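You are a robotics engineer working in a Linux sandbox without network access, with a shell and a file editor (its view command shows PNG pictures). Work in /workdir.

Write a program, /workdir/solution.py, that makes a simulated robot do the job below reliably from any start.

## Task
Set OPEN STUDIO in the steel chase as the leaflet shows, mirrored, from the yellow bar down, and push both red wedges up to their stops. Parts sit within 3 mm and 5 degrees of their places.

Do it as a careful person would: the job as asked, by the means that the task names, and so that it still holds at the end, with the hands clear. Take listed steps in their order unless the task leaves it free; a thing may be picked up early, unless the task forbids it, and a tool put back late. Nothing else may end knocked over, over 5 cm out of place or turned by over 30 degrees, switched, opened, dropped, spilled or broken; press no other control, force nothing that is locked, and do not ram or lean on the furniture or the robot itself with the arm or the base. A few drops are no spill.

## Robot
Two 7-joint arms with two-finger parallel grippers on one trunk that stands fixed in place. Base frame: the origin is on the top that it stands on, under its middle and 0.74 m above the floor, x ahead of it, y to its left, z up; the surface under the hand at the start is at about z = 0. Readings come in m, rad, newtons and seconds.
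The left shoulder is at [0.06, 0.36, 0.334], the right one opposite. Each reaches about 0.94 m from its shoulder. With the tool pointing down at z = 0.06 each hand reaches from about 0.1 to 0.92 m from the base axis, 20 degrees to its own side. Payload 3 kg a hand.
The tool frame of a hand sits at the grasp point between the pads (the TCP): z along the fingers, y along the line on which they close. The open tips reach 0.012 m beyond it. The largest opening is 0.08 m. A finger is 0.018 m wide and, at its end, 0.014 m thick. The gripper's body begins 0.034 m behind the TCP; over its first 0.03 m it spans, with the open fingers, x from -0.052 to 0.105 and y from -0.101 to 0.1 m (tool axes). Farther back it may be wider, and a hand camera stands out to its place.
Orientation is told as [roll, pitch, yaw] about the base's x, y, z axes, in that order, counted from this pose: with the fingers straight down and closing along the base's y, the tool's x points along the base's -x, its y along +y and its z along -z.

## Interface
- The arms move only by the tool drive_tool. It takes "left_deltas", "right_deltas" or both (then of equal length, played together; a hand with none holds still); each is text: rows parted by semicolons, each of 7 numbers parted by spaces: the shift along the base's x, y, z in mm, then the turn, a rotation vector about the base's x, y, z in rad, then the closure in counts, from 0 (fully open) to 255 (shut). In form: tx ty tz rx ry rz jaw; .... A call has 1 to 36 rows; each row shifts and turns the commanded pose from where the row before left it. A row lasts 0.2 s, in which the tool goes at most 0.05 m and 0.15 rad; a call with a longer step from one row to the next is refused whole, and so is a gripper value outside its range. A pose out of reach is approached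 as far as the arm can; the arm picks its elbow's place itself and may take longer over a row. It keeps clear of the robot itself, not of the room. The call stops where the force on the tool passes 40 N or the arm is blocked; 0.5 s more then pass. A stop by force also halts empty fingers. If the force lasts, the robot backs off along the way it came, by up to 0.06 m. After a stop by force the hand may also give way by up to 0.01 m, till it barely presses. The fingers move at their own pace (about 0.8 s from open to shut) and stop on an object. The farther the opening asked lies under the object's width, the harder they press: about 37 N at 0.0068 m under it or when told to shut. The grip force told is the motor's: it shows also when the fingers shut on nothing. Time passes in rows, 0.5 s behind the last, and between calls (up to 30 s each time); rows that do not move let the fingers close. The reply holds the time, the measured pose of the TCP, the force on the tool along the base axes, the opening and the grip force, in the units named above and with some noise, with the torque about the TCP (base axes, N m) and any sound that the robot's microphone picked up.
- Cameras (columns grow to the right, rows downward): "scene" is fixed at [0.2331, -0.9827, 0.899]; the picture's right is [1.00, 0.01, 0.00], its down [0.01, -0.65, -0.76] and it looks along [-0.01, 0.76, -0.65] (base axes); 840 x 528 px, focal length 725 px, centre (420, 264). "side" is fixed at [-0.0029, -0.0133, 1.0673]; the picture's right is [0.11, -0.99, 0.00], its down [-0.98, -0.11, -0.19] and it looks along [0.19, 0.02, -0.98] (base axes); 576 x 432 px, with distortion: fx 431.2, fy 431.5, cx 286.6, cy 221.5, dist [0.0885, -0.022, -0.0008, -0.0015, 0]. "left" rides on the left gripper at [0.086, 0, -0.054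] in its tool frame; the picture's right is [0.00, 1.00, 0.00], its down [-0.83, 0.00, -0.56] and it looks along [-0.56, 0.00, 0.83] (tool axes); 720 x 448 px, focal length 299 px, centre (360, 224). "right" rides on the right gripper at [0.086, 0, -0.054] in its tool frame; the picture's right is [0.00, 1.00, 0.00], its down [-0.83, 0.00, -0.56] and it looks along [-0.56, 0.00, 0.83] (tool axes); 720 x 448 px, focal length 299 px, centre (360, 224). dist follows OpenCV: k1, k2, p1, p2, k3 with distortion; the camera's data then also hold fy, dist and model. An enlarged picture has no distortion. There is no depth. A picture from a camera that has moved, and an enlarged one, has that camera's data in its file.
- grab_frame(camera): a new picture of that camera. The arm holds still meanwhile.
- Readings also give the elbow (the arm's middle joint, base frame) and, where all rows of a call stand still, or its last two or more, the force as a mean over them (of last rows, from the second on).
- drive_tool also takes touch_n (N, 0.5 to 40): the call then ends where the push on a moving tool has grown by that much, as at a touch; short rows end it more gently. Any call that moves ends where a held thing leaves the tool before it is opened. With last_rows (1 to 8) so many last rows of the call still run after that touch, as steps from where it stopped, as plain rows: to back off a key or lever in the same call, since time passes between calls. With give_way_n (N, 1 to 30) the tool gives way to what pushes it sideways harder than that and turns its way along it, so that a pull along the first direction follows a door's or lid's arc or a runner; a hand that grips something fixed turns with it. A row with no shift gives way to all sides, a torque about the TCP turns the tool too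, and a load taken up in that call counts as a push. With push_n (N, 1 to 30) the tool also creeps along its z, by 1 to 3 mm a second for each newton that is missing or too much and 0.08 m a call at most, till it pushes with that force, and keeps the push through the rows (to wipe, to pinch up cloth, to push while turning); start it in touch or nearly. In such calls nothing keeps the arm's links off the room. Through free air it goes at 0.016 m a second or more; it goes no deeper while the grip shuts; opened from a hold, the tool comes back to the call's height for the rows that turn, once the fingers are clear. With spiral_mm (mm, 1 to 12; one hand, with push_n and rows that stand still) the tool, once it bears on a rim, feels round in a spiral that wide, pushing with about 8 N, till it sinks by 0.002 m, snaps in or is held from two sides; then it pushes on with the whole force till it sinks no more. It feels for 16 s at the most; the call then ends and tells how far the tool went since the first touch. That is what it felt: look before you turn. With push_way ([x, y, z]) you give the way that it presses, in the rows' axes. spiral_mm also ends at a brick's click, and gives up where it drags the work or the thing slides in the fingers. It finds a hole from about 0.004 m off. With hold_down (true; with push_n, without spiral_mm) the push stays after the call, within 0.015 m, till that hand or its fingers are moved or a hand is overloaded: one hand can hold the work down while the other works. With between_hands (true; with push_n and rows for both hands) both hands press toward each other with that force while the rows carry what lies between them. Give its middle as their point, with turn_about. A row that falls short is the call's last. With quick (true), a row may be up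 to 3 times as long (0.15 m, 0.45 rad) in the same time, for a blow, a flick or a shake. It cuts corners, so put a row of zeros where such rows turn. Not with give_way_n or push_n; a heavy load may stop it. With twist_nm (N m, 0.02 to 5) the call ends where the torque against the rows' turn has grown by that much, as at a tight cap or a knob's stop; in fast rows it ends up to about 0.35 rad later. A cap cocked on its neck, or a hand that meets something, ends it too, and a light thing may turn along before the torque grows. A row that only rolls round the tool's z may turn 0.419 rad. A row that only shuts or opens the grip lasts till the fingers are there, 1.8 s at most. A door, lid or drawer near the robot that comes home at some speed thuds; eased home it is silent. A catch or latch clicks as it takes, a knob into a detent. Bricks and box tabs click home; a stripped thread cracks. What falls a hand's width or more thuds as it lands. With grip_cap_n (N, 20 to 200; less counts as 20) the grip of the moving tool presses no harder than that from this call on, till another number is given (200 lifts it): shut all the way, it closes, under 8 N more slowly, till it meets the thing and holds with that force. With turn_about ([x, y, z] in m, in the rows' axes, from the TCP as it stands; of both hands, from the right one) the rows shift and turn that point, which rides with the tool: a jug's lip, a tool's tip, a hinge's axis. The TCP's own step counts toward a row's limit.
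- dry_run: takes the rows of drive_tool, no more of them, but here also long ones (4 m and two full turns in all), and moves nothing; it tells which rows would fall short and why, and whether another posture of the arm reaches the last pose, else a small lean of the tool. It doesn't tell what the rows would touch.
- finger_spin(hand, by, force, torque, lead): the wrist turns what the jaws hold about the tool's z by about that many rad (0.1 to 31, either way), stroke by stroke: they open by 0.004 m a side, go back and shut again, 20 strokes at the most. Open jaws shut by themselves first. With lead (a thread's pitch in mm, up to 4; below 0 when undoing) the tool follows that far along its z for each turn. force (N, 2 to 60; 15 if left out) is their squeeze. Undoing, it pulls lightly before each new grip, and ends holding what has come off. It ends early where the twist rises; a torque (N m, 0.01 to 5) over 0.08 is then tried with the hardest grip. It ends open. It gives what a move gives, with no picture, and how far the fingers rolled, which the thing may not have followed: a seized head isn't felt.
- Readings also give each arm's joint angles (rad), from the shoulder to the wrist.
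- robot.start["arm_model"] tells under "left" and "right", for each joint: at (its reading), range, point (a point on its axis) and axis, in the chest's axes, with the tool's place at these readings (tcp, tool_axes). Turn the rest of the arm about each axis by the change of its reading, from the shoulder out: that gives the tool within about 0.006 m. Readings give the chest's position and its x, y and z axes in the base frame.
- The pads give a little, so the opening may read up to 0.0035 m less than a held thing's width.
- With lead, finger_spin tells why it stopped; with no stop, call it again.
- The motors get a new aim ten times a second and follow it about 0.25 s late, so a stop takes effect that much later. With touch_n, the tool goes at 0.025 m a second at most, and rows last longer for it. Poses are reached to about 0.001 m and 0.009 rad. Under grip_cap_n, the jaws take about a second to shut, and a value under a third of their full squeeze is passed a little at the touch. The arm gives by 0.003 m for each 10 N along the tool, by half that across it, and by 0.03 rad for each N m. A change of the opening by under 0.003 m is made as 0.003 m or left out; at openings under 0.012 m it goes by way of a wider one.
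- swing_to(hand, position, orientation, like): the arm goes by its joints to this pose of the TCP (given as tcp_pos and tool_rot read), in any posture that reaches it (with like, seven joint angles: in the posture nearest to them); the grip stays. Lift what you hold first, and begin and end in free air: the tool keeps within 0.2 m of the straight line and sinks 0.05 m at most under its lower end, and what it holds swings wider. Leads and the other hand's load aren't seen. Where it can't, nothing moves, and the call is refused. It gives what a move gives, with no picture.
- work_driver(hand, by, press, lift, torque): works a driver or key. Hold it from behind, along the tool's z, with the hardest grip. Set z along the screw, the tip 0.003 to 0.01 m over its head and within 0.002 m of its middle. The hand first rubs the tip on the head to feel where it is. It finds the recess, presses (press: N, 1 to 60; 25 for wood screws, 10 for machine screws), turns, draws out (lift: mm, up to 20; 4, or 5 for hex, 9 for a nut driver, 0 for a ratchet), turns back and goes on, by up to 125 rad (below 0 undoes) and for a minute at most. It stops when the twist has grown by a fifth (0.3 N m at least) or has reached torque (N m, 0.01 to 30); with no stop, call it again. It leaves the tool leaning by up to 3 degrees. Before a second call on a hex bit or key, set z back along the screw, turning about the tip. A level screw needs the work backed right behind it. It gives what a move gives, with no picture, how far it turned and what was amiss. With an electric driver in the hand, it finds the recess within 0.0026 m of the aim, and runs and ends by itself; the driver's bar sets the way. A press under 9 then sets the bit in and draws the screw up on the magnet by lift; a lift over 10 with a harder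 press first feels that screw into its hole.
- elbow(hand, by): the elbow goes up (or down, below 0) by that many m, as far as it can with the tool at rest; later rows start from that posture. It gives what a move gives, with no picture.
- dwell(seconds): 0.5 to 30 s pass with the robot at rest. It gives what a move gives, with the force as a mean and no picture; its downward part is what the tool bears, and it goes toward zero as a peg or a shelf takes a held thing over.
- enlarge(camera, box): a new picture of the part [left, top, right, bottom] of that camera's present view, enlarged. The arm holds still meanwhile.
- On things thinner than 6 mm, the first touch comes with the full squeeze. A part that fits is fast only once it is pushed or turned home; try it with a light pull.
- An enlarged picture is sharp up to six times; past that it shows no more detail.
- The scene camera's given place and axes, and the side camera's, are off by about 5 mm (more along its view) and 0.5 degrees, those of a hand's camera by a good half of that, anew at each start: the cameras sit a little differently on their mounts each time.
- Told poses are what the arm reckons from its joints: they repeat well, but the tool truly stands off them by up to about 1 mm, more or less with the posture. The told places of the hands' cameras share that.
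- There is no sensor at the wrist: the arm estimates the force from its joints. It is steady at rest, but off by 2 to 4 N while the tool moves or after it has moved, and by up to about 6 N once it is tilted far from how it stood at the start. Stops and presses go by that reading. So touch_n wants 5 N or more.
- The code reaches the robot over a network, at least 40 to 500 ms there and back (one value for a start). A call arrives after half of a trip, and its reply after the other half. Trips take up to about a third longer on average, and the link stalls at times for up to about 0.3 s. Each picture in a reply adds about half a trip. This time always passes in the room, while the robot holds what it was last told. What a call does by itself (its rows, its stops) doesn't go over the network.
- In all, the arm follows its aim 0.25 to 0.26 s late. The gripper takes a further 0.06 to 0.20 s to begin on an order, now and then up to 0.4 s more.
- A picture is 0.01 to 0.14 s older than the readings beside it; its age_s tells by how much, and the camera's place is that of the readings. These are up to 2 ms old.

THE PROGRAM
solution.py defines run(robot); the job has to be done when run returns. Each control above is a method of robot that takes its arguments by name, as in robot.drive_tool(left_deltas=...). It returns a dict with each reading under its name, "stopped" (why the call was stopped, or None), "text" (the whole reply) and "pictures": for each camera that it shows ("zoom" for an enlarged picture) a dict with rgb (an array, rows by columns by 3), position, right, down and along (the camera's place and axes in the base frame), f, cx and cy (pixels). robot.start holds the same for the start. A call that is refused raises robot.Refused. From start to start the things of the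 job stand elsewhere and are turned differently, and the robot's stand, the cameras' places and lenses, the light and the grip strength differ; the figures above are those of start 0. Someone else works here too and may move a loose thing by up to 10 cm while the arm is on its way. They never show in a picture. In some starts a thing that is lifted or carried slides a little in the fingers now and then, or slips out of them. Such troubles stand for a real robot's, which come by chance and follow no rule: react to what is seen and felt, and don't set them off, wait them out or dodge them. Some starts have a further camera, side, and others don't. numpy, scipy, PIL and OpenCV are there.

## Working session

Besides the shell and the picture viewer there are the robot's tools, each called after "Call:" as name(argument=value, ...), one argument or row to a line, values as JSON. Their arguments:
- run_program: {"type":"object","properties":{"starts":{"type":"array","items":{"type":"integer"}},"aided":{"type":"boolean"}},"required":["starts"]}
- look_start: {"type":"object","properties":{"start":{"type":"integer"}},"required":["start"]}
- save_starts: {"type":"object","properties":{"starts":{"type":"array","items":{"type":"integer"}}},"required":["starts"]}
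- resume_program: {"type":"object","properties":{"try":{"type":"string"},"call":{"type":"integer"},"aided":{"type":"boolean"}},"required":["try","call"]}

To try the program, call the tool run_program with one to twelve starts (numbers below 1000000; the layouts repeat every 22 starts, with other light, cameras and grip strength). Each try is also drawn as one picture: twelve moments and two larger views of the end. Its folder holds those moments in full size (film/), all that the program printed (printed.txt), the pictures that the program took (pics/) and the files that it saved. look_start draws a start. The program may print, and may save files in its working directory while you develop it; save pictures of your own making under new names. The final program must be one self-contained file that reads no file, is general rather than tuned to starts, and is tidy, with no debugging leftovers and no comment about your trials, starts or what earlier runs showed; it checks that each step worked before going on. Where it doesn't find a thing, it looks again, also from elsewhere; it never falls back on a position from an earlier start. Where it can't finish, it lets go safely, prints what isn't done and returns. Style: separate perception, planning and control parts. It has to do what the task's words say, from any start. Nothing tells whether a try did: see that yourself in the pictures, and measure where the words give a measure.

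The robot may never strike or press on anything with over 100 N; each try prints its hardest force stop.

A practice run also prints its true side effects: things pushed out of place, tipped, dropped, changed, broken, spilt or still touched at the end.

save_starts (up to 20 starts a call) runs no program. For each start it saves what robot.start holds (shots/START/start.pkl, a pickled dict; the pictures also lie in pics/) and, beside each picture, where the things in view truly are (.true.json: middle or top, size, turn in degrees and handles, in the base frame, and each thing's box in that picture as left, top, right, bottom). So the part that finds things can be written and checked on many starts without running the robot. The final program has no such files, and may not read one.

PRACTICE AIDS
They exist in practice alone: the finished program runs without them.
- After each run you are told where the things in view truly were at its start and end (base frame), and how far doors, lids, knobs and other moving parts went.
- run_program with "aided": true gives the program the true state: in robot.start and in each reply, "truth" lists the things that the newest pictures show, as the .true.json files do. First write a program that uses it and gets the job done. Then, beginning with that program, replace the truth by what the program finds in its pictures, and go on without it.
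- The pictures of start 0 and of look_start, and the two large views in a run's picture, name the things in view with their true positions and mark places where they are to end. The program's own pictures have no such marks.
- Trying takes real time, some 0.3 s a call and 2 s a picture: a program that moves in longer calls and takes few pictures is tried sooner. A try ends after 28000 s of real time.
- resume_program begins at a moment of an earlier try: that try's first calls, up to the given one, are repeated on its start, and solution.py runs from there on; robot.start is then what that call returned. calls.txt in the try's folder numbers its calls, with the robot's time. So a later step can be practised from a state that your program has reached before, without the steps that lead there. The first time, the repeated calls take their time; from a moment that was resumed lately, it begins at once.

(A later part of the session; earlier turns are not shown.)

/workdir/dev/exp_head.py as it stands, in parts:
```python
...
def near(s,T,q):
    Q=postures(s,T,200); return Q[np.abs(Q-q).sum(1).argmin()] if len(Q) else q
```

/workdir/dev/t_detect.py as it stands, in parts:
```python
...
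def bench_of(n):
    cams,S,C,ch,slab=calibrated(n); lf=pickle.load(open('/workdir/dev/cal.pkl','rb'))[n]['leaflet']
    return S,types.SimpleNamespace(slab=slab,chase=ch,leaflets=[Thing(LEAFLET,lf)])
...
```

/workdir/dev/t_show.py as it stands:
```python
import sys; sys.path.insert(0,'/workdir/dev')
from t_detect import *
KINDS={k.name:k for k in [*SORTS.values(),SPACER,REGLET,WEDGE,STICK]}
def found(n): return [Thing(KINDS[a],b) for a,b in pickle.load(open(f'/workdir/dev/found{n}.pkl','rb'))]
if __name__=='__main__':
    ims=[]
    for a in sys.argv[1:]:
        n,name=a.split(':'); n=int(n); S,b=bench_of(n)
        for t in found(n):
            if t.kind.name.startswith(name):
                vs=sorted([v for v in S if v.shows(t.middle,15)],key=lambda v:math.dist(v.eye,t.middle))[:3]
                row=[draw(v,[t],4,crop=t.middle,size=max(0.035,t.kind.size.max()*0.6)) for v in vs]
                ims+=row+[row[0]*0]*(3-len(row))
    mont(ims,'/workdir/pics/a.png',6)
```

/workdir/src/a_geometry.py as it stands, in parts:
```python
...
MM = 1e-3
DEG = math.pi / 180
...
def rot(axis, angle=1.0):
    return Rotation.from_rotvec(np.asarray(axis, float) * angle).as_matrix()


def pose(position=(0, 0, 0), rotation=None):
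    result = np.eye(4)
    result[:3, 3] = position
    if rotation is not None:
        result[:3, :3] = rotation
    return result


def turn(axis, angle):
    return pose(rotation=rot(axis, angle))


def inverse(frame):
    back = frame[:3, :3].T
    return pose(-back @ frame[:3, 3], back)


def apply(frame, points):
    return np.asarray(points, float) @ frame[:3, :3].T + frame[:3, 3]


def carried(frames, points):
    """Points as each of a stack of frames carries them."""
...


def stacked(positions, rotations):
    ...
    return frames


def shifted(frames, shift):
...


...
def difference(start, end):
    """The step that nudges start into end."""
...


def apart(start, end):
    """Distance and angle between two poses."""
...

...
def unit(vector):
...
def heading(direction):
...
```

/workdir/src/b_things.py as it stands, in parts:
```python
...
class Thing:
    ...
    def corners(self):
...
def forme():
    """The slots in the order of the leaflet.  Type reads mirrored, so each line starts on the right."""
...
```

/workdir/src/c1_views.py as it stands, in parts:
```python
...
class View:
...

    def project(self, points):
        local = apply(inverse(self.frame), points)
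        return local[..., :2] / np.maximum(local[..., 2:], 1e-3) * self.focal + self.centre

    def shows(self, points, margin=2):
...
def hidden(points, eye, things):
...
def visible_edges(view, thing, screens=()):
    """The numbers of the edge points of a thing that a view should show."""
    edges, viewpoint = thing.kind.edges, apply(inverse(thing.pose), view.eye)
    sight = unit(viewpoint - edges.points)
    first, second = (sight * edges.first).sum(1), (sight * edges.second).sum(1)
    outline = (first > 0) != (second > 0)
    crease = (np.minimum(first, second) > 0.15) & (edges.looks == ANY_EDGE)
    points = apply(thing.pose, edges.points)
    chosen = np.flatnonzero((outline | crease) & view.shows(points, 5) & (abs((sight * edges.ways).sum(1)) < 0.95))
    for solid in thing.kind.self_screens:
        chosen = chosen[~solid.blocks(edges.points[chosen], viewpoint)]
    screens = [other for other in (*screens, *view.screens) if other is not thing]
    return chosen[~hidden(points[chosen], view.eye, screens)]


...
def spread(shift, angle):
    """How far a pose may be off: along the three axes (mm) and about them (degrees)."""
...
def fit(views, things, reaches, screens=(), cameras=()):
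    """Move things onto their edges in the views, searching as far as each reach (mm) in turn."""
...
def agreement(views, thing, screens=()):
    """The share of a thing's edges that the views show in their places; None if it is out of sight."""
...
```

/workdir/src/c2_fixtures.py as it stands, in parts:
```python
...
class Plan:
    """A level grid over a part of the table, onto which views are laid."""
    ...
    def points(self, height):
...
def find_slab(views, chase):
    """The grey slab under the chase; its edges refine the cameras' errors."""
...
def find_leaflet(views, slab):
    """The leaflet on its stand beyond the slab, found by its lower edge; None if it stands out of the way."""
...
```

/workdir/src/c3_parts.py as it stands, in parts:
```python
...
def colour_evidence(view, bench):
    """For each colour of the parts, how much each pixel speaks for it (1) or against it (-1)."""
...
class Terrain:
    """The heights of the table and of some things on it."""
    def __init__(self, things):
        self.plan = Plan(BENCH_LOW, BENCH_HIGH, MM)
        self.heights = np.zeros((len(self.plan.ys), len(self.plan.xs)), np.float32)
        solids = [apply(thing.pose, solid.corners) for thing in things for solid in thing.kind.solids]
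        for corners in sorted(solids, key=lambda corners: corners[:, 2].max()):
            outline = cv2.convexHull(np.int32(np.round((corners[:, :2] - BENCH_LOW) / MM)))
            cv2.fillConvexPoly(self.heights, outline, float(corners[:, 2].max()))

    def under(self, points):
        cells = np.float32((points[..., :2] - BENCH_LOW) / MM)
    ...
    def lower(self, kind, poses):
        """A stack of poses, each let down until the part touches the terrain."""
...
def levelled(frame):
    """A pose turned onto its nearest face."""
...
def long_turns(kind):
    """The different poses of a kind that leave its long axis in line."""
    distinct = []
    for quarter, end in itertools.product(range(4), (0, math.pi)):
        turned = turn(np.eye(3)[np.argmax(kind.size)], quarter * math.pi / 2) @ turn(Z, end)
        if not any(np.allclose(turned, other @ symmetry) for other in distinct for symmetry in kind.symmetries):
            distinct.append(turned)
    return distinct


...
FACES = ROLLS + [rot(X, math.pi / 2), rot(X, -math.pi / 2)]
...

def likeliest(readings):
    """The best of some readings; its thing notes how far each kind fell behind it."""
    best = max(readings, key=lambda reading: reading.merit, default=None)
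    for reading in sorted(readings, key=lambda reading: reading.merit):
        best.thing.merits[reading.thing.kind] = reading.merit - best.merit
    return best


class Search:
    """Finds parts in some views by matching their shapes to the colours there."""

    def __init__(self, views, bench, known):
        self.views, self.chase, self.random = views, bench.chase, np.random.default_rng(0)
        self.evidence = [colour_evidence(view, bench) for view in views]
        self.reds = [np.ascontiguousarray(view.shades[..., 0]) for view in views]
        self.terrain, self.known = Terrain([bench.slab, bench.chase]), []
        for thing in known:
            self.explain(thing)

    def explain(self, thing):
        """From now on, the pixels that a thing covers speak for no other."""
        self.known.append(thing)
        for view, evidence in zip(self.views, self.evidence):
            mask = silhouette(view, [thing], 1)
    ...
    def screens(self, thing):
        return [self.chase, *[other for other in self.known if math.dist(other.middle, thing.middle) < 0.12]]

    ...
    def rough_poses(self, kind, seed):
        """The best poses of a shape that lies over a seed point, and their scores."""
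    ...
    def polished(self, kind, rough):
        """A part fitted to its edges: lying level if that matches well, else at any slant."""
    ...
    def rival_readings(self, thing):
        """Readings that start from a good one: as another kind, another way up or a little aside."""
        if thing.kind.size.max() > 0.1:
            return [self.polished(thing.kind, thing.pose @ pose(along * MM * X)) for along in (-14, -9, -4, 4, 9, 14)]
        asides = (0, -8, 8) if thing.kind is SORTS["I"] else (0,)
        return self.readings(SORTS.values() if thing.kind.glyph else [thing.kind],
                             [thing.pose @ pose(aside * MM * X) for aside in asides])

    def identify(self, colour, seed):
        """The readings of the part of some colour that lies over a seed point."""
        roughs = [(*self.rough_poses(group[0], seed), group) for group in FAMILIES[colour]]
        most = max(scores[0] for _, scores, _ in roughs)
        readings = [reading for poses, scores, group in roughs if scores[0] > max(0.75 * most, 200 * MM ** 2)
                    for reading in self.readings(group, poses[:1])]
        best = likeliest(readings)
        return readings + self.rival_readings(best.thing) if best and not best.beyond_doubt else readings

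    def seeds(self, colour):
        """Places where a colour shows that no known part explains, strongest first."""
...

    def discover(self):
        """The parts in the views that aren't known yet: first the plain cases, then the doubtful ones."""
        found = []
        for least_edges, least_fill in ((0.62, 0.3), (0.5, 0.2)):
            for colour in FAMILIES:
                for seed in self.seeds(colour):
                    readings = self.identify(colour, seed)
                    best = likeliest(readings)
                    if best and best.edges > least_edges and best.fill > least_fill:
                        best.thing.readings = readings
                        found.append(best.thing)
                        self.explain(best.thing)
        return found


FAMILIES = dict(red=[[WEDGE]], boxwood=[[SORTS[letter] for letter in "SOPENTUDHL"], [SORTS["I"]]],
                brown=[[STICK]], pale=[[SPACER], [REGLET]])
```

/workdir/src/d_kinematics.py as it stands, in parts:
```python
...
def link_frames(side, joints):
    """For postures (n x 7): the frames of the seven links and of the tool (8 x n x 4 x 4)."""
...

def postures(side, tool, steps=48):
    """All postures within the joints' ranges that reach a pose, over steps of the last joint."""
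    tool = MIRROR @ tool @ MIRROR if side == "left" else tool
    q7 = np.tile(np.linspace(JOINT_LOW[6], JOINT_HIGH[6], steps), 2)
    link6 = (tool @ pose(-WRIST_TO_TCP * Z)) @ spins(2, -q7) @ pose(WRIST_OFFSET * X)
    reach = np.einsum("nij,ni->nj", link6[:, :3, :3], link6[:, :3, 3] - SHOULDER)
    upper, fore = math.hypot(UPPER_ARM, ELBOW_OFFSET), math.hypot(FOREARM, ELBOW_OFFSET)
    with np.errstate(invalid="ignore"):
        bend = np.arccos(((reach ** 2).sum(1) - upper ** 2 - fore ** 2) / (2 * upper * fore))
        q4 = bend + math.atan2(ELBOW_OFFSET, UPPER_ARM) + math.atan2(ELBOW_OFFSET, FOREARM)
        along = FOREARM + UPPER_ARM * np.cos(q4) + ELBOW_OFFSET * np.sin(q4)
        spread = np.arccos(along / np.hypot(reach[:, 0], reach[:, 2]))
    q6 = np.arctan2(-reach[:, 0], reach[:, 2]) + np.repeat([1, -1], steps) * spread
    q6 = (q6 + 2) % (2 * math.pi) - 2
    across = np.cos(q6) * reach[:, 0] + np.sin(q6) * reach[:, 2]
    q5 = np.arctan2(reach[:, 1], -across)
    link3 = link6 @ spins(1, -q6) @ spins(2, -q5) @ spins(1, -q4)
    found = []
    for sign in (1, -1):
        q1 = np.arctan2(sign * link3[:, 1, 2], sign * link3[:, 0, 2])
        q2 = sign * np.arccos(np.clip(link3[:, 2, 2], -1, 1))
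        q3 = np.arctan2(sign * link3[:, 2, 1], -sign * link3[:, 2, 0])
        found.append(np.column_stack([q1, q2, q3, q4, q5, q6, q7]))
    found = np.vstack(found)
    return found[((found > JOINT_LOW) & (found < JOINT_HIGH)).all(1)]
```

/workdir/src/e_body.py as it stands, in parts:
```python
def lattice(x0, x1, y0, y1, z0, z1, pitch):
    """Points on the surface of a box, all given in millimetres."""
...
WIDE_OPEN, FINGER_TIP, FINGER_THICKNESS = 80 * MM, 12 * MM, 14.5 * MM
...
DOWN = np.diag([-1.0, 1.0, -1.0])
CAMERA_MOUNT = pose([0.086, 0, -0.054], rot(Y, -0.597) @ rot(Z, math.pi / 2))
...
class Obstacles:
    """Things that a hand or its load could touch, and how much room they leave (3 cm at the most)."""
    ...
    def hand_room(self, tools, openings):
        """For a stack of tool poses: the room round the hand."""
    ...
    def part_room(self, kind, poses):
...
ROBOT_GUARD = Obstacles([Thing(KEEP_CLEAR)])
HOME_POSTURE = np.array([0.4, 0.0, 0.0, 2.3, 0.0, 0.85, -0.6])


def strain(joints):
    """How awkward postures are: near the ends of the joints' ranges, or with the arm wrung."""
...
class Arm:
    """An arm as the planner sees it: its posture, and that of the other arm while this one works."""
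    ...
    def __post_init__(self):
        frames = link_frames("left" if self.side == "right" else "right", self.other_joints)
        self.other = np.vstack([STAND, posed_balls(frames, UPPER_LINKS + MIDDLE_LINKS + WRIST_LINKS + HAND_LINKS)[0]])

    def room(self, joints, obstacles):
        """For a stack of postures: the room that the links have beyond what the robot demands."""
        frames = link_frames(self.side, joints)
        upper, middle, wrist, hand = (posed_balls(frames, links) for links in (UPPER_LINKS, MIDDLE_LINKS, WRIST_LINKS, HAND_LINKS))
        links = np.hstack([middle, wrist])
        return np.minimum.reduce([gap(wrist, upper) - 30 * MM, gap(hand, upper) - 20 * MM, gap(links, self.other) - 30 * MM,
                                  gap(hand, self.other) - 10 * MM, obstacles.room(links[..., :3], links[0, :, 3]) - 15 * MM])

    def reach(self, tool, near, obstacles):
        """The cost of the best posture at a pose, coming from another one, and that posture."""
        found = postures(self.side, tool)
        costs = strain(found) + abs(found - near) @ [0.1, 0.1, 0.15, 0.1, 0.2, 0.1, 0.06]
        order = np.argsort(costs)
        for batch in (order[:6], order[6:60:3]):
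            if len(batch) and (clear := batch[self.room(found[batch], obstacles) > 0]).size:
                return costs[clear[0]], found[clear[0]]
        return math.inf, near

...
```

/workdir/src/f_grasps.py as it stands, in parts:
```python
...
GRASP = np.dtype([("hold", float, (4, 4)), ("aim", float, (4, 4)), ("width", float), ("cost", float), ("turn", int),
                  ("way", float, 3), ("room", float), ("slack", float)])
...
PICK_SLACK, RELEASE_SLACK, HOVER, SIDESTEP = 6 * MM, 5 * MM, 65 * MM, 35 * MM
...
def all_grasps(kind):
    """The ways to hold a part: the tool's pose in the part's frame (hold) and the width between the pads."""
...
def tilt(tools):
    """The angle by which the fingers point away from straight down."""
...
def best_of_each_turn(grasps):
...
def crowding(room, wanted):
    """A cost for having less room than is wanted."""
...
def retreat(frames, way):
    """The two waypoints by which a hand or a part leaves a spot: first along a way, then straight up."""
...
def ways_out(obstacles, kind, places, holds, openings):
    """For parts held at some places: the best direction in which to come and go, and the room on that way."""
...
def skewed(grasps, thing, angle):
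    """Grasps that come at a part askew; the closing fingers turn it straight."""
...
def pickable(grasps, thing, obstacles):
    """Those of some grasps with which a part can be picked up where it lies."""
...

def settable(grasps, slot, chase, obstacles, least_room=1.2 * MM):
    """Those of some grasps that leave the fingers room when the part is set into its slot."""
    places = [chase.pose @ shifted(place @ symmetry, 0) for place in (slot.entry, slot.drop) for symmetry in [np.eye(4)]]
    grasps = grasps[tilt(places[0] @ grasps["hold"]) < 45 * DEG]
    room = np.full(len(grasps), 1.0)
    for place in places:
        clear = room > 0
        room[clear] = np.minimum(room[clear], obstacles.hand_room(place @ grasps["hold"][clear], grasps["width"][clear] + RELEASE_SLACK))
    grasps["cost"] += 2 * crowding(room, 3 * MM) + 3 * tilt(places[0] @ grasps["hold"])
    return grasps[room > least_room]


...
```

```bash
cd /workdir; python3 - <<'EOF'
def sub(f,a,b,n=1):
    s=open(f).read(); assert s.count(a)>=1,(f,a); open(f,'w').write(s.replace(a,b) if n==0 else s.replace(a,b,n))
# ---- views
sub('src/c1_views.py','''    def project(self, points):''','''    def within(self, frame):
        """The same view, told in the axes of some frame."""
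        view = copy.copy(self)
        view.told = inverse(frame) @ self.told
        view.screens = [Thing(screen.kind, inverse(frame) @ screen.pose) for screen in self.screens]
        return view

    def project(self, points):''')
# ---- parts
f='src/c3_parts.py'
sub(f,'''            cv2.fillConvexPoly(self.heights, outline, float(corners[:, 2].max()))
''','''            cv2.fillConvexPoly(self.heights, outline, float(corners[:, 2].max()))
        self.heights = cv2.erode(self.heights, np.ones((3, 3), np.uint8))
''')
sub(f,'''def likeliest(readings):
    """The best of some readings; its thing notes how far each kind fell behind it."""
    best = max(readings, key=lambda reading: reading.merit, default=None)
    for reading in sorted(readings, key=lambda reading: reading.merit):
        best.thing.merits[reading.thing.kind] = reading.merit - best.merit
    return best
''','''def likeliest(readings):
    return max(readings, key=lambda reading: reading.merit, default=None)


def aligned(kind, frame, wanted):
    """Of the poses that a part's symmetries allow, the one that is turned most like a wanted pose."""
    return max((frame @ symmetry for symmetry in kind.symmetries), key=lambda option: (option[:3, :3] * wanted[:3, :3]).sum())


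def alike(first, second):
    """Whether two guesses name the same kind, lying the same way."""
    return first.kind is second.kind and apart(aligned(first.kind, first.pose, second.pose), second.pose)[1] < 25 * DEG
''')
sub(f,'''    def __init__(self, views, bench, known):
        self.views, self.chase, self.random = views, bench.chase, np.random.default_rng(0)
        self.evidence = [colour_evidence(view, bench) for view in views]
        self.reds = [np.ascontiguousarray(view.shades[..., 0]) for view in views]
        self.terrain, self.known = Terrain([bench.slab, bench.chase]), []
        for thing in known:
            self.explain(thing)

    def explain(self, thing):
        """From now on, the pixels that a thing covers speak for no other."""
        self.known.append(thing)
''','''    def __init__(self, views, bench, kinds):
        self.views, self.bench, self.kinds, self.random = views, bench, kinds, np.random.default_rng(0)
        self.evidence = [colour_evidence(view, bench) for view in views]
        self.reds = [np.ascontiguousarray(view.shades[..., 0]) for view in views]
        self.terrain = Terrain([bench.slab, bench.chase])

    def explain(self, thing):
        """From now on, the pixels that a thing covers speak for no other."""
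''')
sub(f,'''        return [self.chase, *[other for other in self.known if math.dist(other.middle, thing.middle) < 0.12]]''',
'''        return [self.bench.chase, *[other for other in self.bench.parts if 9 * MM < math.dist(other.middle, thing.middle) < 0.12]]''')
sub(f,'''        return self.readings(SORTS.values() if thing.kind.glyph else [thing.kind],
                             [thing.pose @ pose(aside * MM * X) for aside in asides])''','''        kinds = [kind for kind in self.kinds if kind.colour == thing.kind.colour] if thing.kind.glyph else [thing.kind]
        return self.readings(kinds, [thing.pose @ pose(aside * MM * X) for aside in asides])''')
sub(f,'''        roughs = [(*self.rough_poses(group[0], seed), group) for group in FAMILIES[colour]]
''','''        groups = [[kind for kind in family if kind in self.kinds] for family in FAMILIES if family[0].colour == colour]
        roughs = [(*self.rough_poses(group[0], seed), group) for group in groups if group]
''')
s=open(f).read()
s=s[:s.index('    def discover(self):')]+'''    def discover(self):
        """The parts in the views that aren't known yet: first the plain cases, then the doubtful ones."""
        for part in self.bench.parts:
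            self.explain(part)
        for least_edges, least_fill in ((0.62, 0.3), (0.5, 0.2)):
            for colour in dict.fromkeys(kind.colour for kind in ALL_KINDS if kind in self.kinds):
                for seed in self.seeds(colour):
                    readings = self.identify(colour, seed)
                    best = likeliest(readings)
                    if best and best.edges > least_edges and best.fill > least_fill:
                        rival = likeliest([reading for reading in readings if not alike(reading.thing, best.thing)])
                        unclear = best.thing.pose[2, 2] < 0.7 or bool(rival and best.merit - rival.merit < 0.12)
                        best.thing.doubtful = bool(best.thing.kind.glyph) and unclear
                        self.explain(best.thing)
                        yield best.thing


FAMILIES = [[WEDGE], [SORTS[letter] for letter in "SOPENTUDHL"], [SORTS["I"]], [STICK], [SPACER], [REGLET]]
ALL_KINDS = [kind for family in FAMILIES for kind in family]
'''
open(f,'w').write(s)

# ---- body
f='src/e_body.py'
s=open(f).read()
s=s[:s.index('    def reach(self, tool, near, obstacles):')]+'''    def visit(self, tools, obstacles):
        """The cost of the best posture in which to pass some nearby poses, and that posture at the first."""
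        families = [postures(self.side, tool) for tool in tools]
        if not all(map(len, families)):
            return math.inf, None
        chains = np.array([family[(abs(family - families[0][:, None]) @ EFFORT).argmin(1)] for family in families])
        jumps = (abs(chains - chains[0]) @ EFFORT).max(0)
        costs = strain(chains).max(0) + 10 * np.maximum(jumps - 0.12, 0) + abs(chains[0] - self.joints) @ EFFORT
        order = np.argsort(costs)
        for batch in (order[:12:2], order[12:150:6]):
            if len(batch):
                rooms = self.room(chains[:, batch].reshape(-1, 7), obstacles).reshape(len(tools), -1)
                for index in batch[(rooms > 0).all(0)]:
                    return costs[index], chains[0, index]
        return math.inf, None

    def tools(self, joints):
        return link_frames(self.side, joints)[-1]

    def passes(self, path, obstacles, opening, load):
        """Whether a swing through a stack of postures keeps clear of everything and near the straight way."""
        tools = self.tools(path)
        rooms = [self.room(path, obstacles) + 12 * MM, obstacles.hand_room(tools, opening),
                 ROBOT_GUARD.hand_room(tools, WIDE_OPEN) + 8 * MM]
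        if load:
            rooms.append(obstacles.part_room(load.kind, tools @ load.pose))
        places = tools[:, :3, 3]
        return (all(room.min() >= min(14 * MM, room[0] - MM, room[-1] - MM) for room in rooms)
                and places[:, 2].min() > places[[0, -1], 2].min() - 0.04
                and np.linalg.norm(places - np.linspace(places[0], places[-1], len(places)), axis=1).max() < 0.18)

    def drawn_out(self, joints, share):
        """The nearest posture with the tool drawn some way towards the open air over the slab."""
        tool = self.tools(joints)[0]
        found = postures(self.side, shifted(tool, share * ((0.36, np.clip(tool[1, 3], -0.3, 0.3), 0.3) - tool[:3, 3])))
        return found[(abs(found - joints) @ EFFORT).argmin()] if len(found) else joints

    def routes(self, goal, obstacles, opening, load):
        """The lists of postures through which the arm can swing to a goal, shortest first."""
        start, middle = self.joints, (self.joints + goal) / 2
        for vias in ([], [(middle, 0.25)], [(middle, 0.7)], [(start, 0.4)], [(goal, 0.4)], [(start, 0.5), (goal, 0.5)],
                     [(start, 0.5), (middle, 1), (goal, 0.5)], [(start, 0.7), (HOME_POSTURE, 1), (goal, 0.7)]):
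            route = [start, *[self.drawn_out(*via) for via in vias], goal]
            if all(self.passes(np.linspace(*leg, 30), obstacles, opening, load) for leg in zip(route, route[1:])):
                yield route[1:]
'''
s=s.replace('''HOME_POSTURE = np.array([0.4, 0.0, 0.0, 2.3, 0.0, 0.85, -0.6])
''','''SIDES = ("left", "right")
HOME_POSTURE = np.array([0.4, 0.0, 0.0, 2.3, 0.0, 0.85, -0.6])
PARKED = np.array([-0.55, -0.3, 0.0, 2.4, 0.0, 1.04, -0.55])
EFFORT = np.array([0.07, 0.1, 0.07, 0.1, 0.15, 0.1, 0.06])


def other(side):
    return SIDES[side == "left"]
''').replace('''link_frames("left" if self.side == "right" else "right", self.other_joints)''','link_frames(other(self.side), self.other_joints)').replace('self.other = ','self.others = ').replace('self.other)','self.others)')
open(f,'w').write(s)
sub('src/d_kinematics.py','steps=48','steps=120')
sub('src/c1_views.py','''    screens = [other for other in (*screens, *view.screens) if other is not thing]''','''    screens = [screen for screen in (*screens, *view.screens) if screen is not thing]''')
sub('src/c3_parts.py','''[other for other in self.bench.parts if 9 * MM < math.dist(other.middle, thing.middle) < 0.12]''','''[part for part in self.bench.parts if 9 * MM < math.dist(part.middle, thing.middle) < 0.12]''')
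sub('src/c3_parts.py','''np.allclose(turned, other @ symmetry) for other in distinct''','''np.allclose(turned, known @ symmetry) for known in distinct''')

# ---- grasps
f='src/f_grasps.py'
s=open(f).read()
s=s[:s.index('def settable(')]+'''def settable(grasps, places, obstacles, most_tilt):
    """Those of some grasps that leave the fingers room when the part is set down at some places."""
    grasps = grasps[tilt(places[0] @ grasps["hold"]) < most_tilt]
    room = np.full(len(grasps), 1.0)
    for place in places:
        clear = grasps[room > 0]
        room[room > 0] = np.minimum(room[room > 0], obstacles.hand_room(place @ clear["hold"], clear["width"] + RELEASE_SLACK))
    grasps["cost"] += 2 * crowding(room, 3 * MM) + 3 * tilt(places[0] @ grasps["hold"])
    return grasps[room > 1.2 * MM]


def flips_needed(kind, frame):
    """How many quarter turns part a pose from lying face up."""
    return round(1 - max((levelled(frame) @ symmetry)[2, 2] for symmetry in kind.symmetries))


def steady_faces(kind):
    """The poses in which a part stands firmly."""
    return [pose(rotation=face) for face in FACES if abs(face[2]) @ kind.size < 2.3 * (abs(face[:2]) @ kind.size).min()]


GROUND = Obstacles([Thing(TABLE)])


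def restings(kind, grasps, faces):
    """For the best grasps with which a part can be laid on one of some faces: the grasp and the pose.

    The part may be let go leaning a little, to settle on the face by itself.
    """
    options = []
    for face, slant in itertools.product(faces, np.array([0, -7, 7, -14, 14]) * DEG):
        found = grasps[(abs((face @ grasps["hold"])[:, 2, 1]) < 0.3) & (tilt(face @ grasps["hold"]) < 85 * DEG)]
        if len(found):
            spins = Rotation.from_rotvec((face @ found["hold"])[:, :3, 1] * slant).as_matrix()
            places = stacked(np.zeros((len(found), 3)), spins) @ face
            places = shifted(places, -carried(places, kind.corners)[..., 2].min(1)[:, None] * Z)
            room = GROUND.hand_room(places @ found["hold"], found["width"] + RELEASE_SLACK)
            found["cost"] += 1.5 * crowding(room, 5 * MM) + 0.3 * tilt(places @ found["hold"]) ** 2 + 3 * abs(slant)
            options += zip(found[room > 1.5 * MM], places[room > 1.5 * MM])
    options.sort(key=lambda option: -option[0]["cost"])
    return sorted({grasp["turn"]: (grasp, place) for grasp, place in options}.values(), key=lambda option: option[0]["cost"])
'''
open(f,'w').write(s)
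EOF
cat > src/c4_bench.py <<'EOF'
# =====================================================================================
# Perception: what is known of the bench, and how new pictures bring it up to date.
# =====================================================================================

CLOSE_REACHES = (3, 2, 1.5, 1, 0.7)


def find_in_hand(view, tool, load):
    """Fit a held part (its pose is in the tool's frame); it may have slid or turned between the pads."""
    views, guesses = [view.within(tool)], []
    for x, z, angle in [(0, 0, 0), *itertools.product((0, -5, 5), (0, -4, 4, 8), (0, -12, 12))]:
        guess = Thing(load.kind, pose([x * MM, 0, z * MM], rot(Y, angle * DEG)) @ load.pose)
        fit(views, {guess: spread((3, 0.7, 3), (1, 8, 1)) if guesses else spread((1.5, 0.7, 0.7), (1, 2, 1))}, CLOSE_REACHES)
        guesses.append(((agreement(views, guess) or 0) - 0.03 * bool(guesses), guess))
        if guesses[0][0] > 0.8:
            break
    share, guess = max(guesses, key=lambda guess: guess[0])
    return guess if share > 0.45 else None


class Bench:
    """The slab, the chase, the leaflet and the parts; lost holds the kinds of parts that have gone missing."""

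    def __init__(self, chase, views):
        self.chase, self.slab = chase, find_slab(views, chase)
        self.leaflets = [leaflet for leaflet in [find_leaflet(views, self.slab)] if leaflet]
        self.parts, self.lost = [], []

    def things(self, without=None):
        return [Thing(TABLE), Thing(ROBOT_FEET), Thing(MAST), self.slab, self.chase, *self.leaflets,
                *[part for part in self.parts if part is not without]]

    def obstacles(self, without=None):
        return Obstacles(self.things(without))

    def in_chase(self, part):
        return (abs(apply(inverse(self.chase.pose), part.middle)[:2]) < (CHASE_WIDTH / 2 + 0.02, CHASE_LENGTH / 2 + 0.02)).all()

    def offset(self, part, slot):
        """The shift and turn of a part from its home in a slot, in the chase's axes."""
        return difference(slot.home, aligned(part.kind, inverse(self.chase.pose) @ part.pose, slot.home))

    def seated(self, slot):
        """The part that lies flat in a slot, or on its way from the entry to it."""
        run = np.minimum(slot.entry[:3, 3] - slot.home[:3, 3], 0)
        for part in self.parts:
            if part.kind is slot.kind:
                offset = self.offset(part, slot)
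                shift = offset[:3] - np.clip(offset[:3], run, 0)
                if (abs(shift) < np.array([7, 12, 3]) * MM).all() and (abs(offset[3:]) < np.array([6, 6, 14]) * DEG).all():
                    return part
        return None

    def lose(self, part):
        self.parts.remove(part)
        self.lost.append(part.kind)

    def move_chase(self, frame):
        for part in filter(self.in_chase, self.parts):
            part.pose = frame @ inverse(self.chase.pose) @ part.pose
        self.chase.pose = frame

    def follow_chase(self, views, screens=()):
        """Fit the chase, which lies loose, to some close views; False if it isn't about where it was."""
        chase = Thing(CHASE, pose([*self.chase.middle[:2], CHASE_FLOOR], rot(Z, heading(self.chase.pose[:, 0]))))
        screens = [*screens, *self.parts]
        fit(views, {chase: spread((4, 4, 0.7), (0.1, 0.1, 3))}, (4, *CLOSE_REACHES), screens)
        if (agreement(views, chase, screens) or 0) < 0.45:
            return False
        self.move_chase(chase.pose)
        return True

    def follow_flat(self, views, part, screens=(), shifts=(0,)):
        """Fit a part that lies flat, starting from some shifts of it; False if it doesn't show there."""
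        screens = [self.chase, *screens, *[near for near in self.parts if near is not part and math.dist(near.middle, part.middle) < 0.13]]
        guesses = [Thing(part.kind, shifted(part.pose, shift)) for shift in shifts]
        for guess in guesses:
            fit(views, {guess: spread((1.5, 1.5, 0.2), (0.1, 0.1, 3))}, CLOSE_REACHES[1:], screens)
        shares = [agreement(views, guess, screens) for guess in guesses]
        if None in shares:
            return True
        if max(shares) > 0.4:
            part.pose = guesses[np.argmax(shares)].pose
        return max(shares) > 0.4

    def refit(self, search, part):
        """Read a loose part anew where it was; it may turn out to be another kind, or to be gone."""
        best = search.polished(part.kind, part.pose)
        upright = part.pose[2, 2] > 0.7
        if part.doubtful or not part.kind.glyph or best.edges < 0.6 or upright and best.legibility < 0.55:
            rival = likeliest(search.rival_readings(best.thing))
            best = rival if rival and rival.merit > best.merit + 0.04 * (not part.doubtful) else best
        if best.edges < 0.5 or best.fill < 0.15:
            self.lose(part)
        else:
            part.kind, part.pose = best.thing.kind, aligned(best.thing.kind, best.thing.pose, part.pose)

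    def discover(self, views, kinds):
        for part in Search(views, self, kinds).discover():
            self.parts.append(part)
            if part.kind in self.lost:
                self.lost.remove(part.kind)

    def revise(self, views, slots):
        """Check all that some wide views show, and seek the lost parts in them."""
        if any(view.shows(self.chase.middle, 30) for view in views) and not self.follow_chase(views):
            for chase in filter(None, map(spot_chase, views)):
                self.move_chase(chase.pose)
            self.follow_chase(views)
        search, seated = Search(views, self, ALL_KINDS), [self.seated(slot) for slot in slots]
        for part in list(self.parts):
            showing = [view for view in views if view.shows(part.corners).all() and not hidden(part.middle[None], view.eye, view.screens)]
            if showing and not (part in seated and self.follow_flat(showing, part)):
                self.refit(search, part)
        if self.lost:
            self.discover(views, list(self.lost))
EOF
cat > src/g_moves.py <<'EOF'
# =====================================================================================
# Planning: where the hands stop to pick, lay, hand over, push and look.
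# =====================================================================================

PUSH_GAP, PUSH_OVERSHOOT = 3 * MM, 0.7 * MM


@dataclass(eq=False)
class Stop:
    """Where a hand works: its pose there, the way by which it comes and goes, and its posture when it hovers."""
    side: str
    tool: np.ndarray
    way: np.ndarray
    joints: np.ndarray
    cost: float

    @property
    def hover(self):
        return self.tool if self.way is None else retreat(self.tool, self.way)[1]


@dataclass(eq=False)
class Move:
    """A part's way to a slot, to a place on the bench or to a meeting with the other hand."""
    part: Thing
    grasp: np.void
    pick: Stop
    put: Stop
    slot: Slot = None
    relay: "Move" = None

    @property
    def cost(self):
        return self.grasp["cost"] + self.pick.cost + self.put.cost + (self.relay.pick.cost if self.relay else 0)


def cheapest(options):
    return min((option for option in options if option and option.cost < math.inf), key=lambda option: option.cost, default=None)


class Planner:
    """Plans for the bench as it is known now.  Failures are stops at which the arm didn't get through."""

    def __init__(self, bench, joints, failures):
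        self.bench, self.failures = bench, failures
        self.arms = {side: Arm(side, joints[side], PARKED) for side in SIDES}

    def stop(self, side, tool, way, obstacles, arm=None):
        stop = Stop(side, tool, way, None, 0)
        stop.cost, stop.joints = (arm or self.arms[side]).visit([tool] if way is None else [stop.hover, tool], obstacles)
        stop.cost += 0.3 * (abs(self.arms[other(side)].joints - PARKED).max() > 0.2)
        stop.cost += 3 * sum(failure.side == side and np.less(apart(failure.tool, tool), (25 * MM, 18 * DEG)).all()
                             for failure in self.failures)
        return stop

    def picks(self, part, grasp, obstacles):
        """The stops at which either hand can take a part with a grasp."""
        stops = [self.stop(side, part.pose @ grasp["aim"], grasp["way"], obstacles) for side in SIDES]
        return [stop for stop in stops if stop.cost < math.inf]

    # Into the chase

    def slot_places(self, slot, obstacles):
        """Where to lower a part, well inside the gap that there is, and where to let go of it; None if it doesn't fit."""
        chase, shifts = self.bench.chase.pose, np.arange(-6, 6.01, 0.1) * MM
        entry = chase @ slot.entry
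        for axis in (chase[:3, 1], chase[:3, 0]) if slot.kind in (STICK, WEDGE) else (chase[:3, 0], chase[:3, 1]):
            trials = shifted(np.tile(entry, (len(shifts), 1, 1)), shifts[:, None] * axis + 2 * MM * Z)
            free = shifts[obstacles.part_room(slot.kind, trials) > 0]
            if not len(free):
                return None
            margin = min(2.5 * MM, np.ptp(free) / 2)
            entry = shifted(entry, np.clip(0, free[0] + margin, free[-1] - margin) * axis)
        return [entry, entry if slot.slide is None else chase @ slot.slide]

    def setting(self, part, slot, most_tilt):
        """The best move of a part straight into its slot."""
        obstacles, moves = self.bench.obstacles(part), []
        places = self.slot_places(slot, obstacles)
        for symmetry in part.kind.symmetries if places else ():
            grasps = all_grasps(part.kind)
            grasps = grasps[tilt(part.pose @ grasps["hold"]) < 72 * DEG]
            grasps = settable(grasps, [place @ symmetry for place in places], obstacles, most_tilt)
            for grasp in best_of_each_turn(pickable(grasps, part, obstacles))[:8]:
                for pick in self.picks(part, grasp, obstacles):
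                    moves.append(Move(part, grasp, pick, self.stop(pick.side, places[0] @ symmetry @ grasp["hold"], Z, obstacles), slot))
        return cheapest(moves)

    # Onto the bench

    def open_places(self, kind, resting, near, obstacles, terrain):
        """A resting pose at all turns and spots where the part lies flat, free and handy; the nearest first."""
        spots = Plan((0.22, self.bench.slab.middle[1] - 0.48), (0.51, self.bench.slab.middle[1] + 0.49), 20 * MM).points(0)
        spots = shifted(np.tile(np.eye(4), (spots.size // 3, 1, 1)), spots.reshape(-1, 3))
        spots = spots[obstacles.room(carried(spots, [0.19 * Z]), 0.14) > 0]
        spots = spots[np.argsort([math.dist(spot, near) + math.dist(spot, self.bench.chase.middle) for spot in spots[:, :3, 3]])]
        reach = abs(apply(resting, kind.corners)[:, :2] @ rot(Z, heading(resting[:3, np.argmax(kind.size)]))[:2, :2]).max(0) + 27 * MM
        halo = lattice(-reach[0] / MM, reach[0] / MM, -reach[1] / MM, reach[1] / MM, 0, 0, 9)
        for angle in np.arange(12) * 30 * DEG:
            heights = terrain.under(carried(spots @ turn(Z, angle + heading(resting[:3, np.argmax(kind.size)])), halo))
            flat = (np.ptp(heights, axis=1) < MM) & (heights[:, 0] < SLAB_TOP + MM)
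            yield shifted(spots[flat] @ turn(Z, angle) @ resting, heights[flat, :1] * Z)

    def laying(self, side, kind, grasp, resting, near, without=None):
        """The best stop at which a hand lays a part down in a resting pose."""
        obstacles, terrain, stops = self.bench.obstacles(without), Terrain(self.bench.things(without)), []
        for places in self.open_places(kind, resting, near, obstacles, terrain):
            places = places[np.unique(np.geomspace(1, len(places), 8).astype(int)) - 1] if len(places) else places
            ways, rooms = ways_out(obstacles, kind, places, grasp["hold"], np.full(len(places), grasp["width"] + RELEASE_SLACK))
            costs = 1.5 * crowding(rooms, 5 * MM) + 2 * np.linalg.norm(places[:, :3, 3] - near, axis=1)
            for index in [index for index in np.argsort(costs) if rooms[index] > 1.5 * MM][:2]:
                stops.append(self.stop(side, places[index] @ grasp["hold"], ways[index], obstacles))
                stops[-1].cost += costs[index]
        return cheapest(stops)

    def laying_load(self, side, load, width, near):
        """The best stop at which a hand lays down what it holds, face up if that can be done."""
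        grasps = np.zeros(1, GRASP)
        grasps["hold"], grasps["width"] = inverse(load.pose), width
        for face in sorted(steady_faces(load.kind), key=lambda face: flips_needed(load.kind, face)):
            for grasp, resting in restings(load.kind, grasps, [face]):
                if stop := self.laying(side, load.kind, grasp, resting, near):
                    return stop
        return None

    def relaying(self, part, grasps, faces):
        """The best move of a part to an open place, where it then lies on one of some faces."""
        obstacles = self.bench.obstacles(part)
        starts = [(grasp, resting, pick) for grasp, resting in restings(part.kind, pickable(grasps, part, obstacles), faces)[:24]
                  for pick in self.picks(part, grasp, obstacles)]
        starts.sort(key=lambda start: start[0]["cost"] + start[2].cost)
        return cheapest(Move(part, grasp, pick, put) for grasp, resting, pick in starts[:4]
                        if (put := self.laying(pick.side, part.kind, grasp, resting, part.middle, part)))

    # From hand to hand

    def handover(self, part):
        """The best move of a long part by way of the other hand, which takes it by its far end and another face."""
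        obstacles, grasps = self.bench.obstacles(part), all_grasps(part.kind)
        ends = grasps["hold"][:, 0, 3] * np.sign(grasps["hold"][:, 0, 0])
        grasps = grasps[(ends > 50 * MM) & (ends < 70 * MM)]
        takes = best_of_each_turn(grasps[(grasps["hold"][:, 2, 2] < -0.999) & (grasps["hold"][:, 2, 3] > 5 * MM)])
        moves = []
        for grasp in best_of_each_turn(pickable(grasps, part, obstacles))[:6]:
            for pick, take in itertools.product(self.picks(part, grasp, obstacles), takes):
                if grasp["hold"][0, 3] * take["hold"][0, 3] < 0:
                    moves += [self.meeting(part, grasp, pick, take, obstacles)]
        return cheapest(moves)

    def meeting(self, part, grasp, pick, take, obstacles):
        """A move to where both hands hold a long part, each leaning to its own side."""
        upward = unit(-grasp["hold"][:3, 2] - take["hold"][:3, 2]) * (0, 1, 1)
        moves = []
        for angle, x in itertools.product(np.arange(12) * 30 * DEG, (0.3, 0.38)):
            place = pose([x, 0, 0.2], rot(Z, angle) @ np.array([X, np.cross(unit(upward), X), unit(upward)]))
            put = self.stop(pick.side, place @ grasp["hold"], None, obstacles)
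            if put.cost < math.inf:
                taker, tool = Arm(other(pick.side), PARKED, put.joints), place @ take["hold"]
                relay = Move(part, take, self.stop(taker.side, tool, -tool[:3, 2], obstacles, taker), None)
                moves.append(Move(part, grasp, pick, put, relay=relay))
        return cheapest(moves)

    def fetching(self, part, slot):
        """The next move that brings a part nearer to lying in its slot."""
        kind, grasps, flips = part.kind, all_grasps(part.kind), flips_needed(part.kind, part.pose)
        better = [face for face in steady_faces(kind) if flips_needed(kind, face) < max(flips, 1)]
        askew = np.concatenate([skewed(grasps, part, angle * DEG) for angle in (-24, -12, 12, 24)])
        plans = (lambda: slot and flips == 0 and self.setting(part, slot, 22 * DEG),
                 lambda: self.relaying(part, grasps, better),
                 lambda: flips and kind.size.max() > 0.14 and self.handover(part),
                 lambda: slot and self.setting(part, slot, 45 * DEG),
                 lambda: flips and self.relaying(part, grasps, [levelled(pose(rotation=part.pose[:3, :3]))]),
                 lambda: self.relaying(part, askew, [levelled(pose(rotation=part.pose[:3, :3]))]))
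        moves = []
        for plan in plans:
            moves.append(plan() or None)
            if moves[-1] and moves[-1].cost < 4.5:
                return moves[-1]
        return cheapest(moves)

    # Pushing and looking

    def push(self, part, goal, way):
        """The stop from which shut fingers push a part along a way to a goal pose, and the stroke from there."""
        obstacles, aside, options = self.bench.obstacles(part), np.cross(Z, way), []
        floor, top = (function(apply(part.pose, part.kind.body.corners)[:, 2]) for function in (min, max))
        heights = [floor + height for height in (3 * MM, WALL_HEIGHT + 2 * MM) if floor + height < top - 3.5 * MM]
        for quarter in range(4):
            depth, breadth = ((9 * MM, FINGER_THICKNESS), (FINGER_THICKNESS, 9 * MM))[quarter % 2]
            trials = []
            for height, offset in itertools.product(heights, np.linspace(-0.4, 0.4, 9) * np.ptp(part.corners @ aside)):
                line = part.middle @ aside + offset
                rears = [(points @ way)[abs(points @ aside - frame[:3, 3] @ aside - offset) < breadth].min()
                         for frame in (part.pose, goal) for points in [apply(frame, part.kind.frame_points)]]
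                start = pose(line * aside + (rears[0] - depth - PUSH_GAP) * way + (height + FINGER_TIP) * Z,
                             rot(Z, heading(way) + quarter * math.pi / 2) @ DOWN)
                stroke = (rears[1] - rears[0] + PUSH_GAP + PUSH_OVERSHOOT) * way
                room = obstacles.hand_room(np.array([shifted(start, shift) for shift in (HOVER * Z, 0, stroke / 2, stroke - 2.5 * MM * way)]), 0).min()
                trials.append((2 * crowding(room, 3 * MM) + 40 * abs(offset) + 25 * (height - floor), room, start, stroke))
            for cost, _, start, stroke in sorted((trial for trial in trials if trial[1] > MM), key=lambda trial: trial[0])[:1]:
                for side in SIDES:
                    options.append((self.stop(side, start, Z, obstacles), stroke))
                    options[-1][0].cost += cost
        best = cheapest(stop for stop, _ in options)
        return next((option for option in options if option[0] is best), None)

    def outlook(self, target, azimuth, zenith, distance):
        """The best stop from which a camera looks at a point from about some direction."""
        obstacles, options = self.bench.obstacles(), []
        screens = [Thing(ROBOT_FEET), Thing(MAST), *self.bench.leaflets]
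        for swerve, steeper, roll in itertools.product((0, -20, 20, -40, 40, -60, 60), (0, 14), (0, -45, 45, -90, 90)):
            rotation = rot(Z, azimuth + swerve * DEG) @ rot(Y, zenith - steeper * DEG) @ rot(Z, roll * DEG + math.pi / 2) @ np.diag([1, -1, -1])
            eye = target - distance * rotation[:, 2]
            tool = pose(eye, rotation) @ inverse(CAMERA_MOUNT)
            if not hidden(target[None], eye, screens):
                options.append((2 * (swerve * DEG) ** 2 + 3 * steeper * DEG + tilt(tool) ** 2, tool))
        costs, tools = map(np.array, zip(*options)) if options else (np.zeros(0), np.zeros((0, 4, 4)))
        clear = (obstacles.hand_room(tools, WIDE_OPEN) > 15 * MM) & (ROBOT_GUARD.hand_room(tools, WIDE_OPEN) > 5 * MM)
        stops = []
        for index, side in itertools.product([index for index in np.argsort(costs) if clear[index]][:20], SIDES):
            stops.append(self.stop(side, tools[index], None, obstacles))
            stops[-1].cost += costs[index]
        return cheapest(stops)
EOF
cat > dev/t_plan0.py <<'EOF'
import sys; sys.path.insert(0,'/workdir/dev')
from t_show import *
def world(n):
    S,b0=bench_of(n); b=Bench.__new__(Bench); b.__dict__.update(b0.__dict__); b.parts=found(n); b.lost=[]
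    return b
def play(n,verbose=False):
    b=world(n); joints={s:PARKED.copy() for s in SIDES}; out=[]; slots=forme(); T0=time.time(); worst=0
    def go(stop,load=None,without=None,other_joints=PARKED):
        if other_joints is PARKED and abs(joints[other(stop.side)]-PARKED).max()>0.2:
            r=next(Arm(other(stop.side),joints[other(stop.side)],joints[stop.side]).routes(PARKED,b.obstacles(),WIDE_OPEN,None),None)
            if r is None: out.append('NOPARK')
            joints[other(stop.side)]=PARKED.copy()
        r=next(Arm(stop.side,joints[stop.side],other_joints).routes(stop.joints,b.obstacles(without),0.05 if load else WIDE_OPEN,load),None)
        joints[stop.side]=stop.joints
        return '!NOROUTE' if r is None else '' if len(r)==1 else f'v{len(r)-1}'
    for slot in slots:
        for k in range(6):
            P=Planner(b,joints,[]); t0=time.time()
            cands=[p for p in b.parts if p.kind is slot.kind and not b.in_chase(p)]
            m=cheapest(P.fetching(p,slot) for p in sorted(cands,key=lambda p:flips_needed(p.kind,p.pose))[:1])
            if not m: out.append(f'{slot.kind.name[:3]}:!NONE'); b.parts.remove(cands[0]) if cands else 0; b.parts.append(Thing(slot.kind,b.chase.pose@slot.home)); break
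            dt=time.time()-t0; worst=max(worst,dt); load=Thing(m.part.kind,inverse(m.grasp['hold']))
            r=go(m.pick)+go(m.put,load,m.part)
            tag=f"{slot.kind.name[:3]}:{'set' if m.slot else 'rel' if m.relay else 'lay'}{m.pick.side[0]}{m.cost:.1f}t{tilt(m.pick.tool)/DEG:.0f}/{tilt(m.put.tool)/DEG:.0f}{r}"
            if verbose: print(tag,f'{dt:.1f}s',(m.grasp['hold'][:3,3]*1000).round(1),m.grasp['width'],m.pick.joints,m.put.joints)
            if not m.slot or m.cost>3.5 or '!' in r: out.append(tag)
            m.part.pose=m.put.tool@load.pose
            if m.relay:
                load=Thing(m.part.kind,inverse(m.relay.grasp['hold'])); out.append(go(m.relay.pick,other_joints=m.put.joints,without=m.part))
                b.parts.remove(m.part); st=Planner(b,joints,[]).laying_load(m.relay.pick.side,load,m.relay.grasp['width'],m.part.middle); b.parts.append(m.part)
                out.append(go(st,load,m.part)); m.part.pose=st.tool@load.pose
            if m.slot:
                if slot.slide is not None: m.part.pose=aligned(slot.kind,b.chase.pose@slot.slide,m.part.pose)
                off=b.offset(m.part,slot); ax=np.argmin(off[:2])
                if off[ax]<-0.001:
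                    t0=time.time(); p=Planner(b,joints,[]).push(m.part,b.chase.pose@slot.home,b.chase.pose[:3,ax])
                    if not p: out.append(f'{slot.kind.name[:3]}:!NOPUSH')
                    else:
                        r=go(p[0]); l=inverse(m.part.pose)@p[0].tool
                        if verbose: print('   push',f'{time.time()-t0:.1f}s',p[0].side,round(p[0].cost,1),(l[:3,3]*1000).round(1),l[:3,1].round(0),r)
                        if '!' in r: out.append('push'+r)
                m.part.pose=b.chase.pose@slot.home
                break
            m.part.pose=Terrain([b.slab]).lower(m.part.kind,levelled(m.part.pose)[None])[0]
    return f'{n} {time.time()-T0:.0f}s/{worst:.0f} '+' '.join(out)
if __name__=='__main__':
    ns=[int(a) for a in sys.argv[1:]] or range(22)
    if len(ns)==1: print(play(ns[0],True))
    else:
        import multiprocessing as mp
        with mp.Pool(2) as p:
            for r in p.imap(play,ns): print(r,flush=True)
EOF
export OMP_NUM_THREADS=1 OPENBLAS_NUM_THREADS=1; python3 dev/t_plan0.py 0
```

```text
spa:setr1.2t0/0 0.4s [-3.6  0.  -8.7] 0.05 [ 0.56  0.12 -0.01  2.69  0.    0.33 -1.19] [ 0.85  0.18  0.07  2.58 -0.04  0.38 -0.62]
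   push 0.1s right 0.3 [-2.2 42.5 -6.5] [0. 1. 0.] 
O:setr0.6t0/0 0.5s [0.  0.  4.9] 0.05 [ 0.82  0.62  0.13  1.84 -0.12  0.69 -0.62] [ 0.84  0.22  0.11  2.52 -0.06  0.4  -0.57]
   push 0.1s right 0.2 [ -0.  -42.5   3.5] [ 0. -1. -0.] 
P:setl2.6t20/0v1 0.2s [ 0.   0.  11.8] 0.05 [-0.08  0.25  0.07  2.39 -0.02  0.86 -0.86] [-0.56  0.45  1.27  2.63 -0.9   0.56 -3.22]
   push 0.1s left 0.7 [ -0.  -42.5   3.5] [-0.  1.  0.] 
E:setr3.1t10/10v1 0.2s [  0.  -20.9   8.3] 0.024 [ 0.77  0.52  0.61  2.27 -0.68  0.34  0.2 ] [ 0.57  0.34  0.44  2.34  0.01  0.59 -2.16]
   push 0.1s right 0.4 [ -0.  -42.5   3.5] [ 0. -1. -0.] 
N:setl2.1t17/0 0.4s [-4.9  0.   4.9] 0.05 [-0.7  -0.02  0.42  2.86  0.68  0.49  0.15] [ 0.79  0.03 -0.03  2.83  0.    0.29 -0.81]
   push 0.1s left 0.4 [ -0.  -42.5   3.5] [-0.  1.  0.] 
spa:setl1.0t0/0 0.3s [-0.   0.  -8.7] 0.05 [ 0.8   0.39  0.1   2.24 -0.08  0.52 -1.05] [ 0.32 -0.01  0.4   2.87  0.01  0.28 -0.86]
   push 0.1s left 0.7 [-0.  42.5 -6.5] [-0. -1. -0.] 
reg:setl3.6t20/20 0.2s [ 0.9  0.  11.2] 0.01 [ 1.03  0.5   0.38  2.28  0.09  0.09 -0.67] [ 0.64  0.14  0.31  2.57 -0.35  0.76 -3.46]
   push 0.1s left 0.5 [ -0. -17.   7.] [ 1. -0.  0.] 
S:setl0.8t0/0 0.5s [-0.   0.   4.9] 0.05 [ 0.54  0.27  0.14  2.45 -0.09  0.42 -2.45] [ 0.71  0.14  0.32  2.67 -0.13  0.35 -0.42]
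   push 0.1s left 1.2 [ -0.  -42.5  16.5] [-0.  1.  0.] 
U:setl2.1t0/0 0.3s [  0.  -21.4   4.9] 0.029 [ 0.57 -0.06 -0.12  2.97 -0.03  0.24 -0.91] [ 1.58  0.01 -0.54  2.85  0.02  0.28  1.02]
   push 0.1s left 1.5 [ -0.  -42.5  16.5] [-0.  1.  0.] 
D:setl1.3t0/0 0.3s [-0.   0.   4.9] 0.05 [ 0.34  0.07 -0.11  2.77  0.03  0.3  -3.36] [ 1.29 -0.02 -0.37  2.89 -0.03  0.27 -0.62]
   push 0.1s left 1.7 [ -0.  -42.5  16.5] [-0.  1.  0.] 
I:setl2.9t0/0v1v1 0.4s [ 0.  14.3  4.9] 0.012 [ 1.24  0.09  0.07  2.81 -0.03  0.24  0.63] [ 0.95 -0.07 -0.02  2.97 -0.01  0.25 -2.2 ]
   push 0.1s right 1.8 [ 0.  42.5 16.5] [-0.  1. -0.] v1
O:setr0.9t0/0 0.4s [0.  0.  4.9] 0.05 [ 1.14  0.89  0.01  1.33 -0.01  0.92 -0.86] [ 1.11  0.34  0.06  2.31 -0.04  0.49 -0.38]
   push 0.1s right 1.2 [ -0.  -42.5  16.5] [ 0. -1. -0.] 
foo:setl3.6t0/0v1 0.4s [ -7.2 -15.   10.6] 0.0145 [ 1.2   0.44  0.02  2.15 -0.01  0.55 -1.92] [ 0.94 -0.04  0.11  2.91  0.02  0.27 -2.11]
wed:setl2.4t0/0 0.2s [ 0.  -2.3 17.2] 0.036000000000000004 [ 1.03  0.69  0.04  1.66 -0.04  0.79 -1.1 ] [ 0.62 -0.02  0.46  2.82  0.02  0.33  1.07]
   push 0.1s left 1.5 [-35.5  -0.   17. ] [-1.  0. -0.] 
wed:setr4.5t22/0v1 0.1s [ 0.  -2.3 17.2] 0.036000000000000004 [-0.89  0.22  0.38  2.78 -2.23 -0.38 -1.1 ] [ 1.24  0.27 -0.02  2.39  0.01  0.48  1.21]
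   push 0.1s right 1.2 [-35.5  -0.   17. ] [-1.  0. -0.] 
0 6s/1 reg:setl3.6t20/20 T:!NONE foo:setl3.6t0/0v1 wed:setr4.5t22/0v1
```

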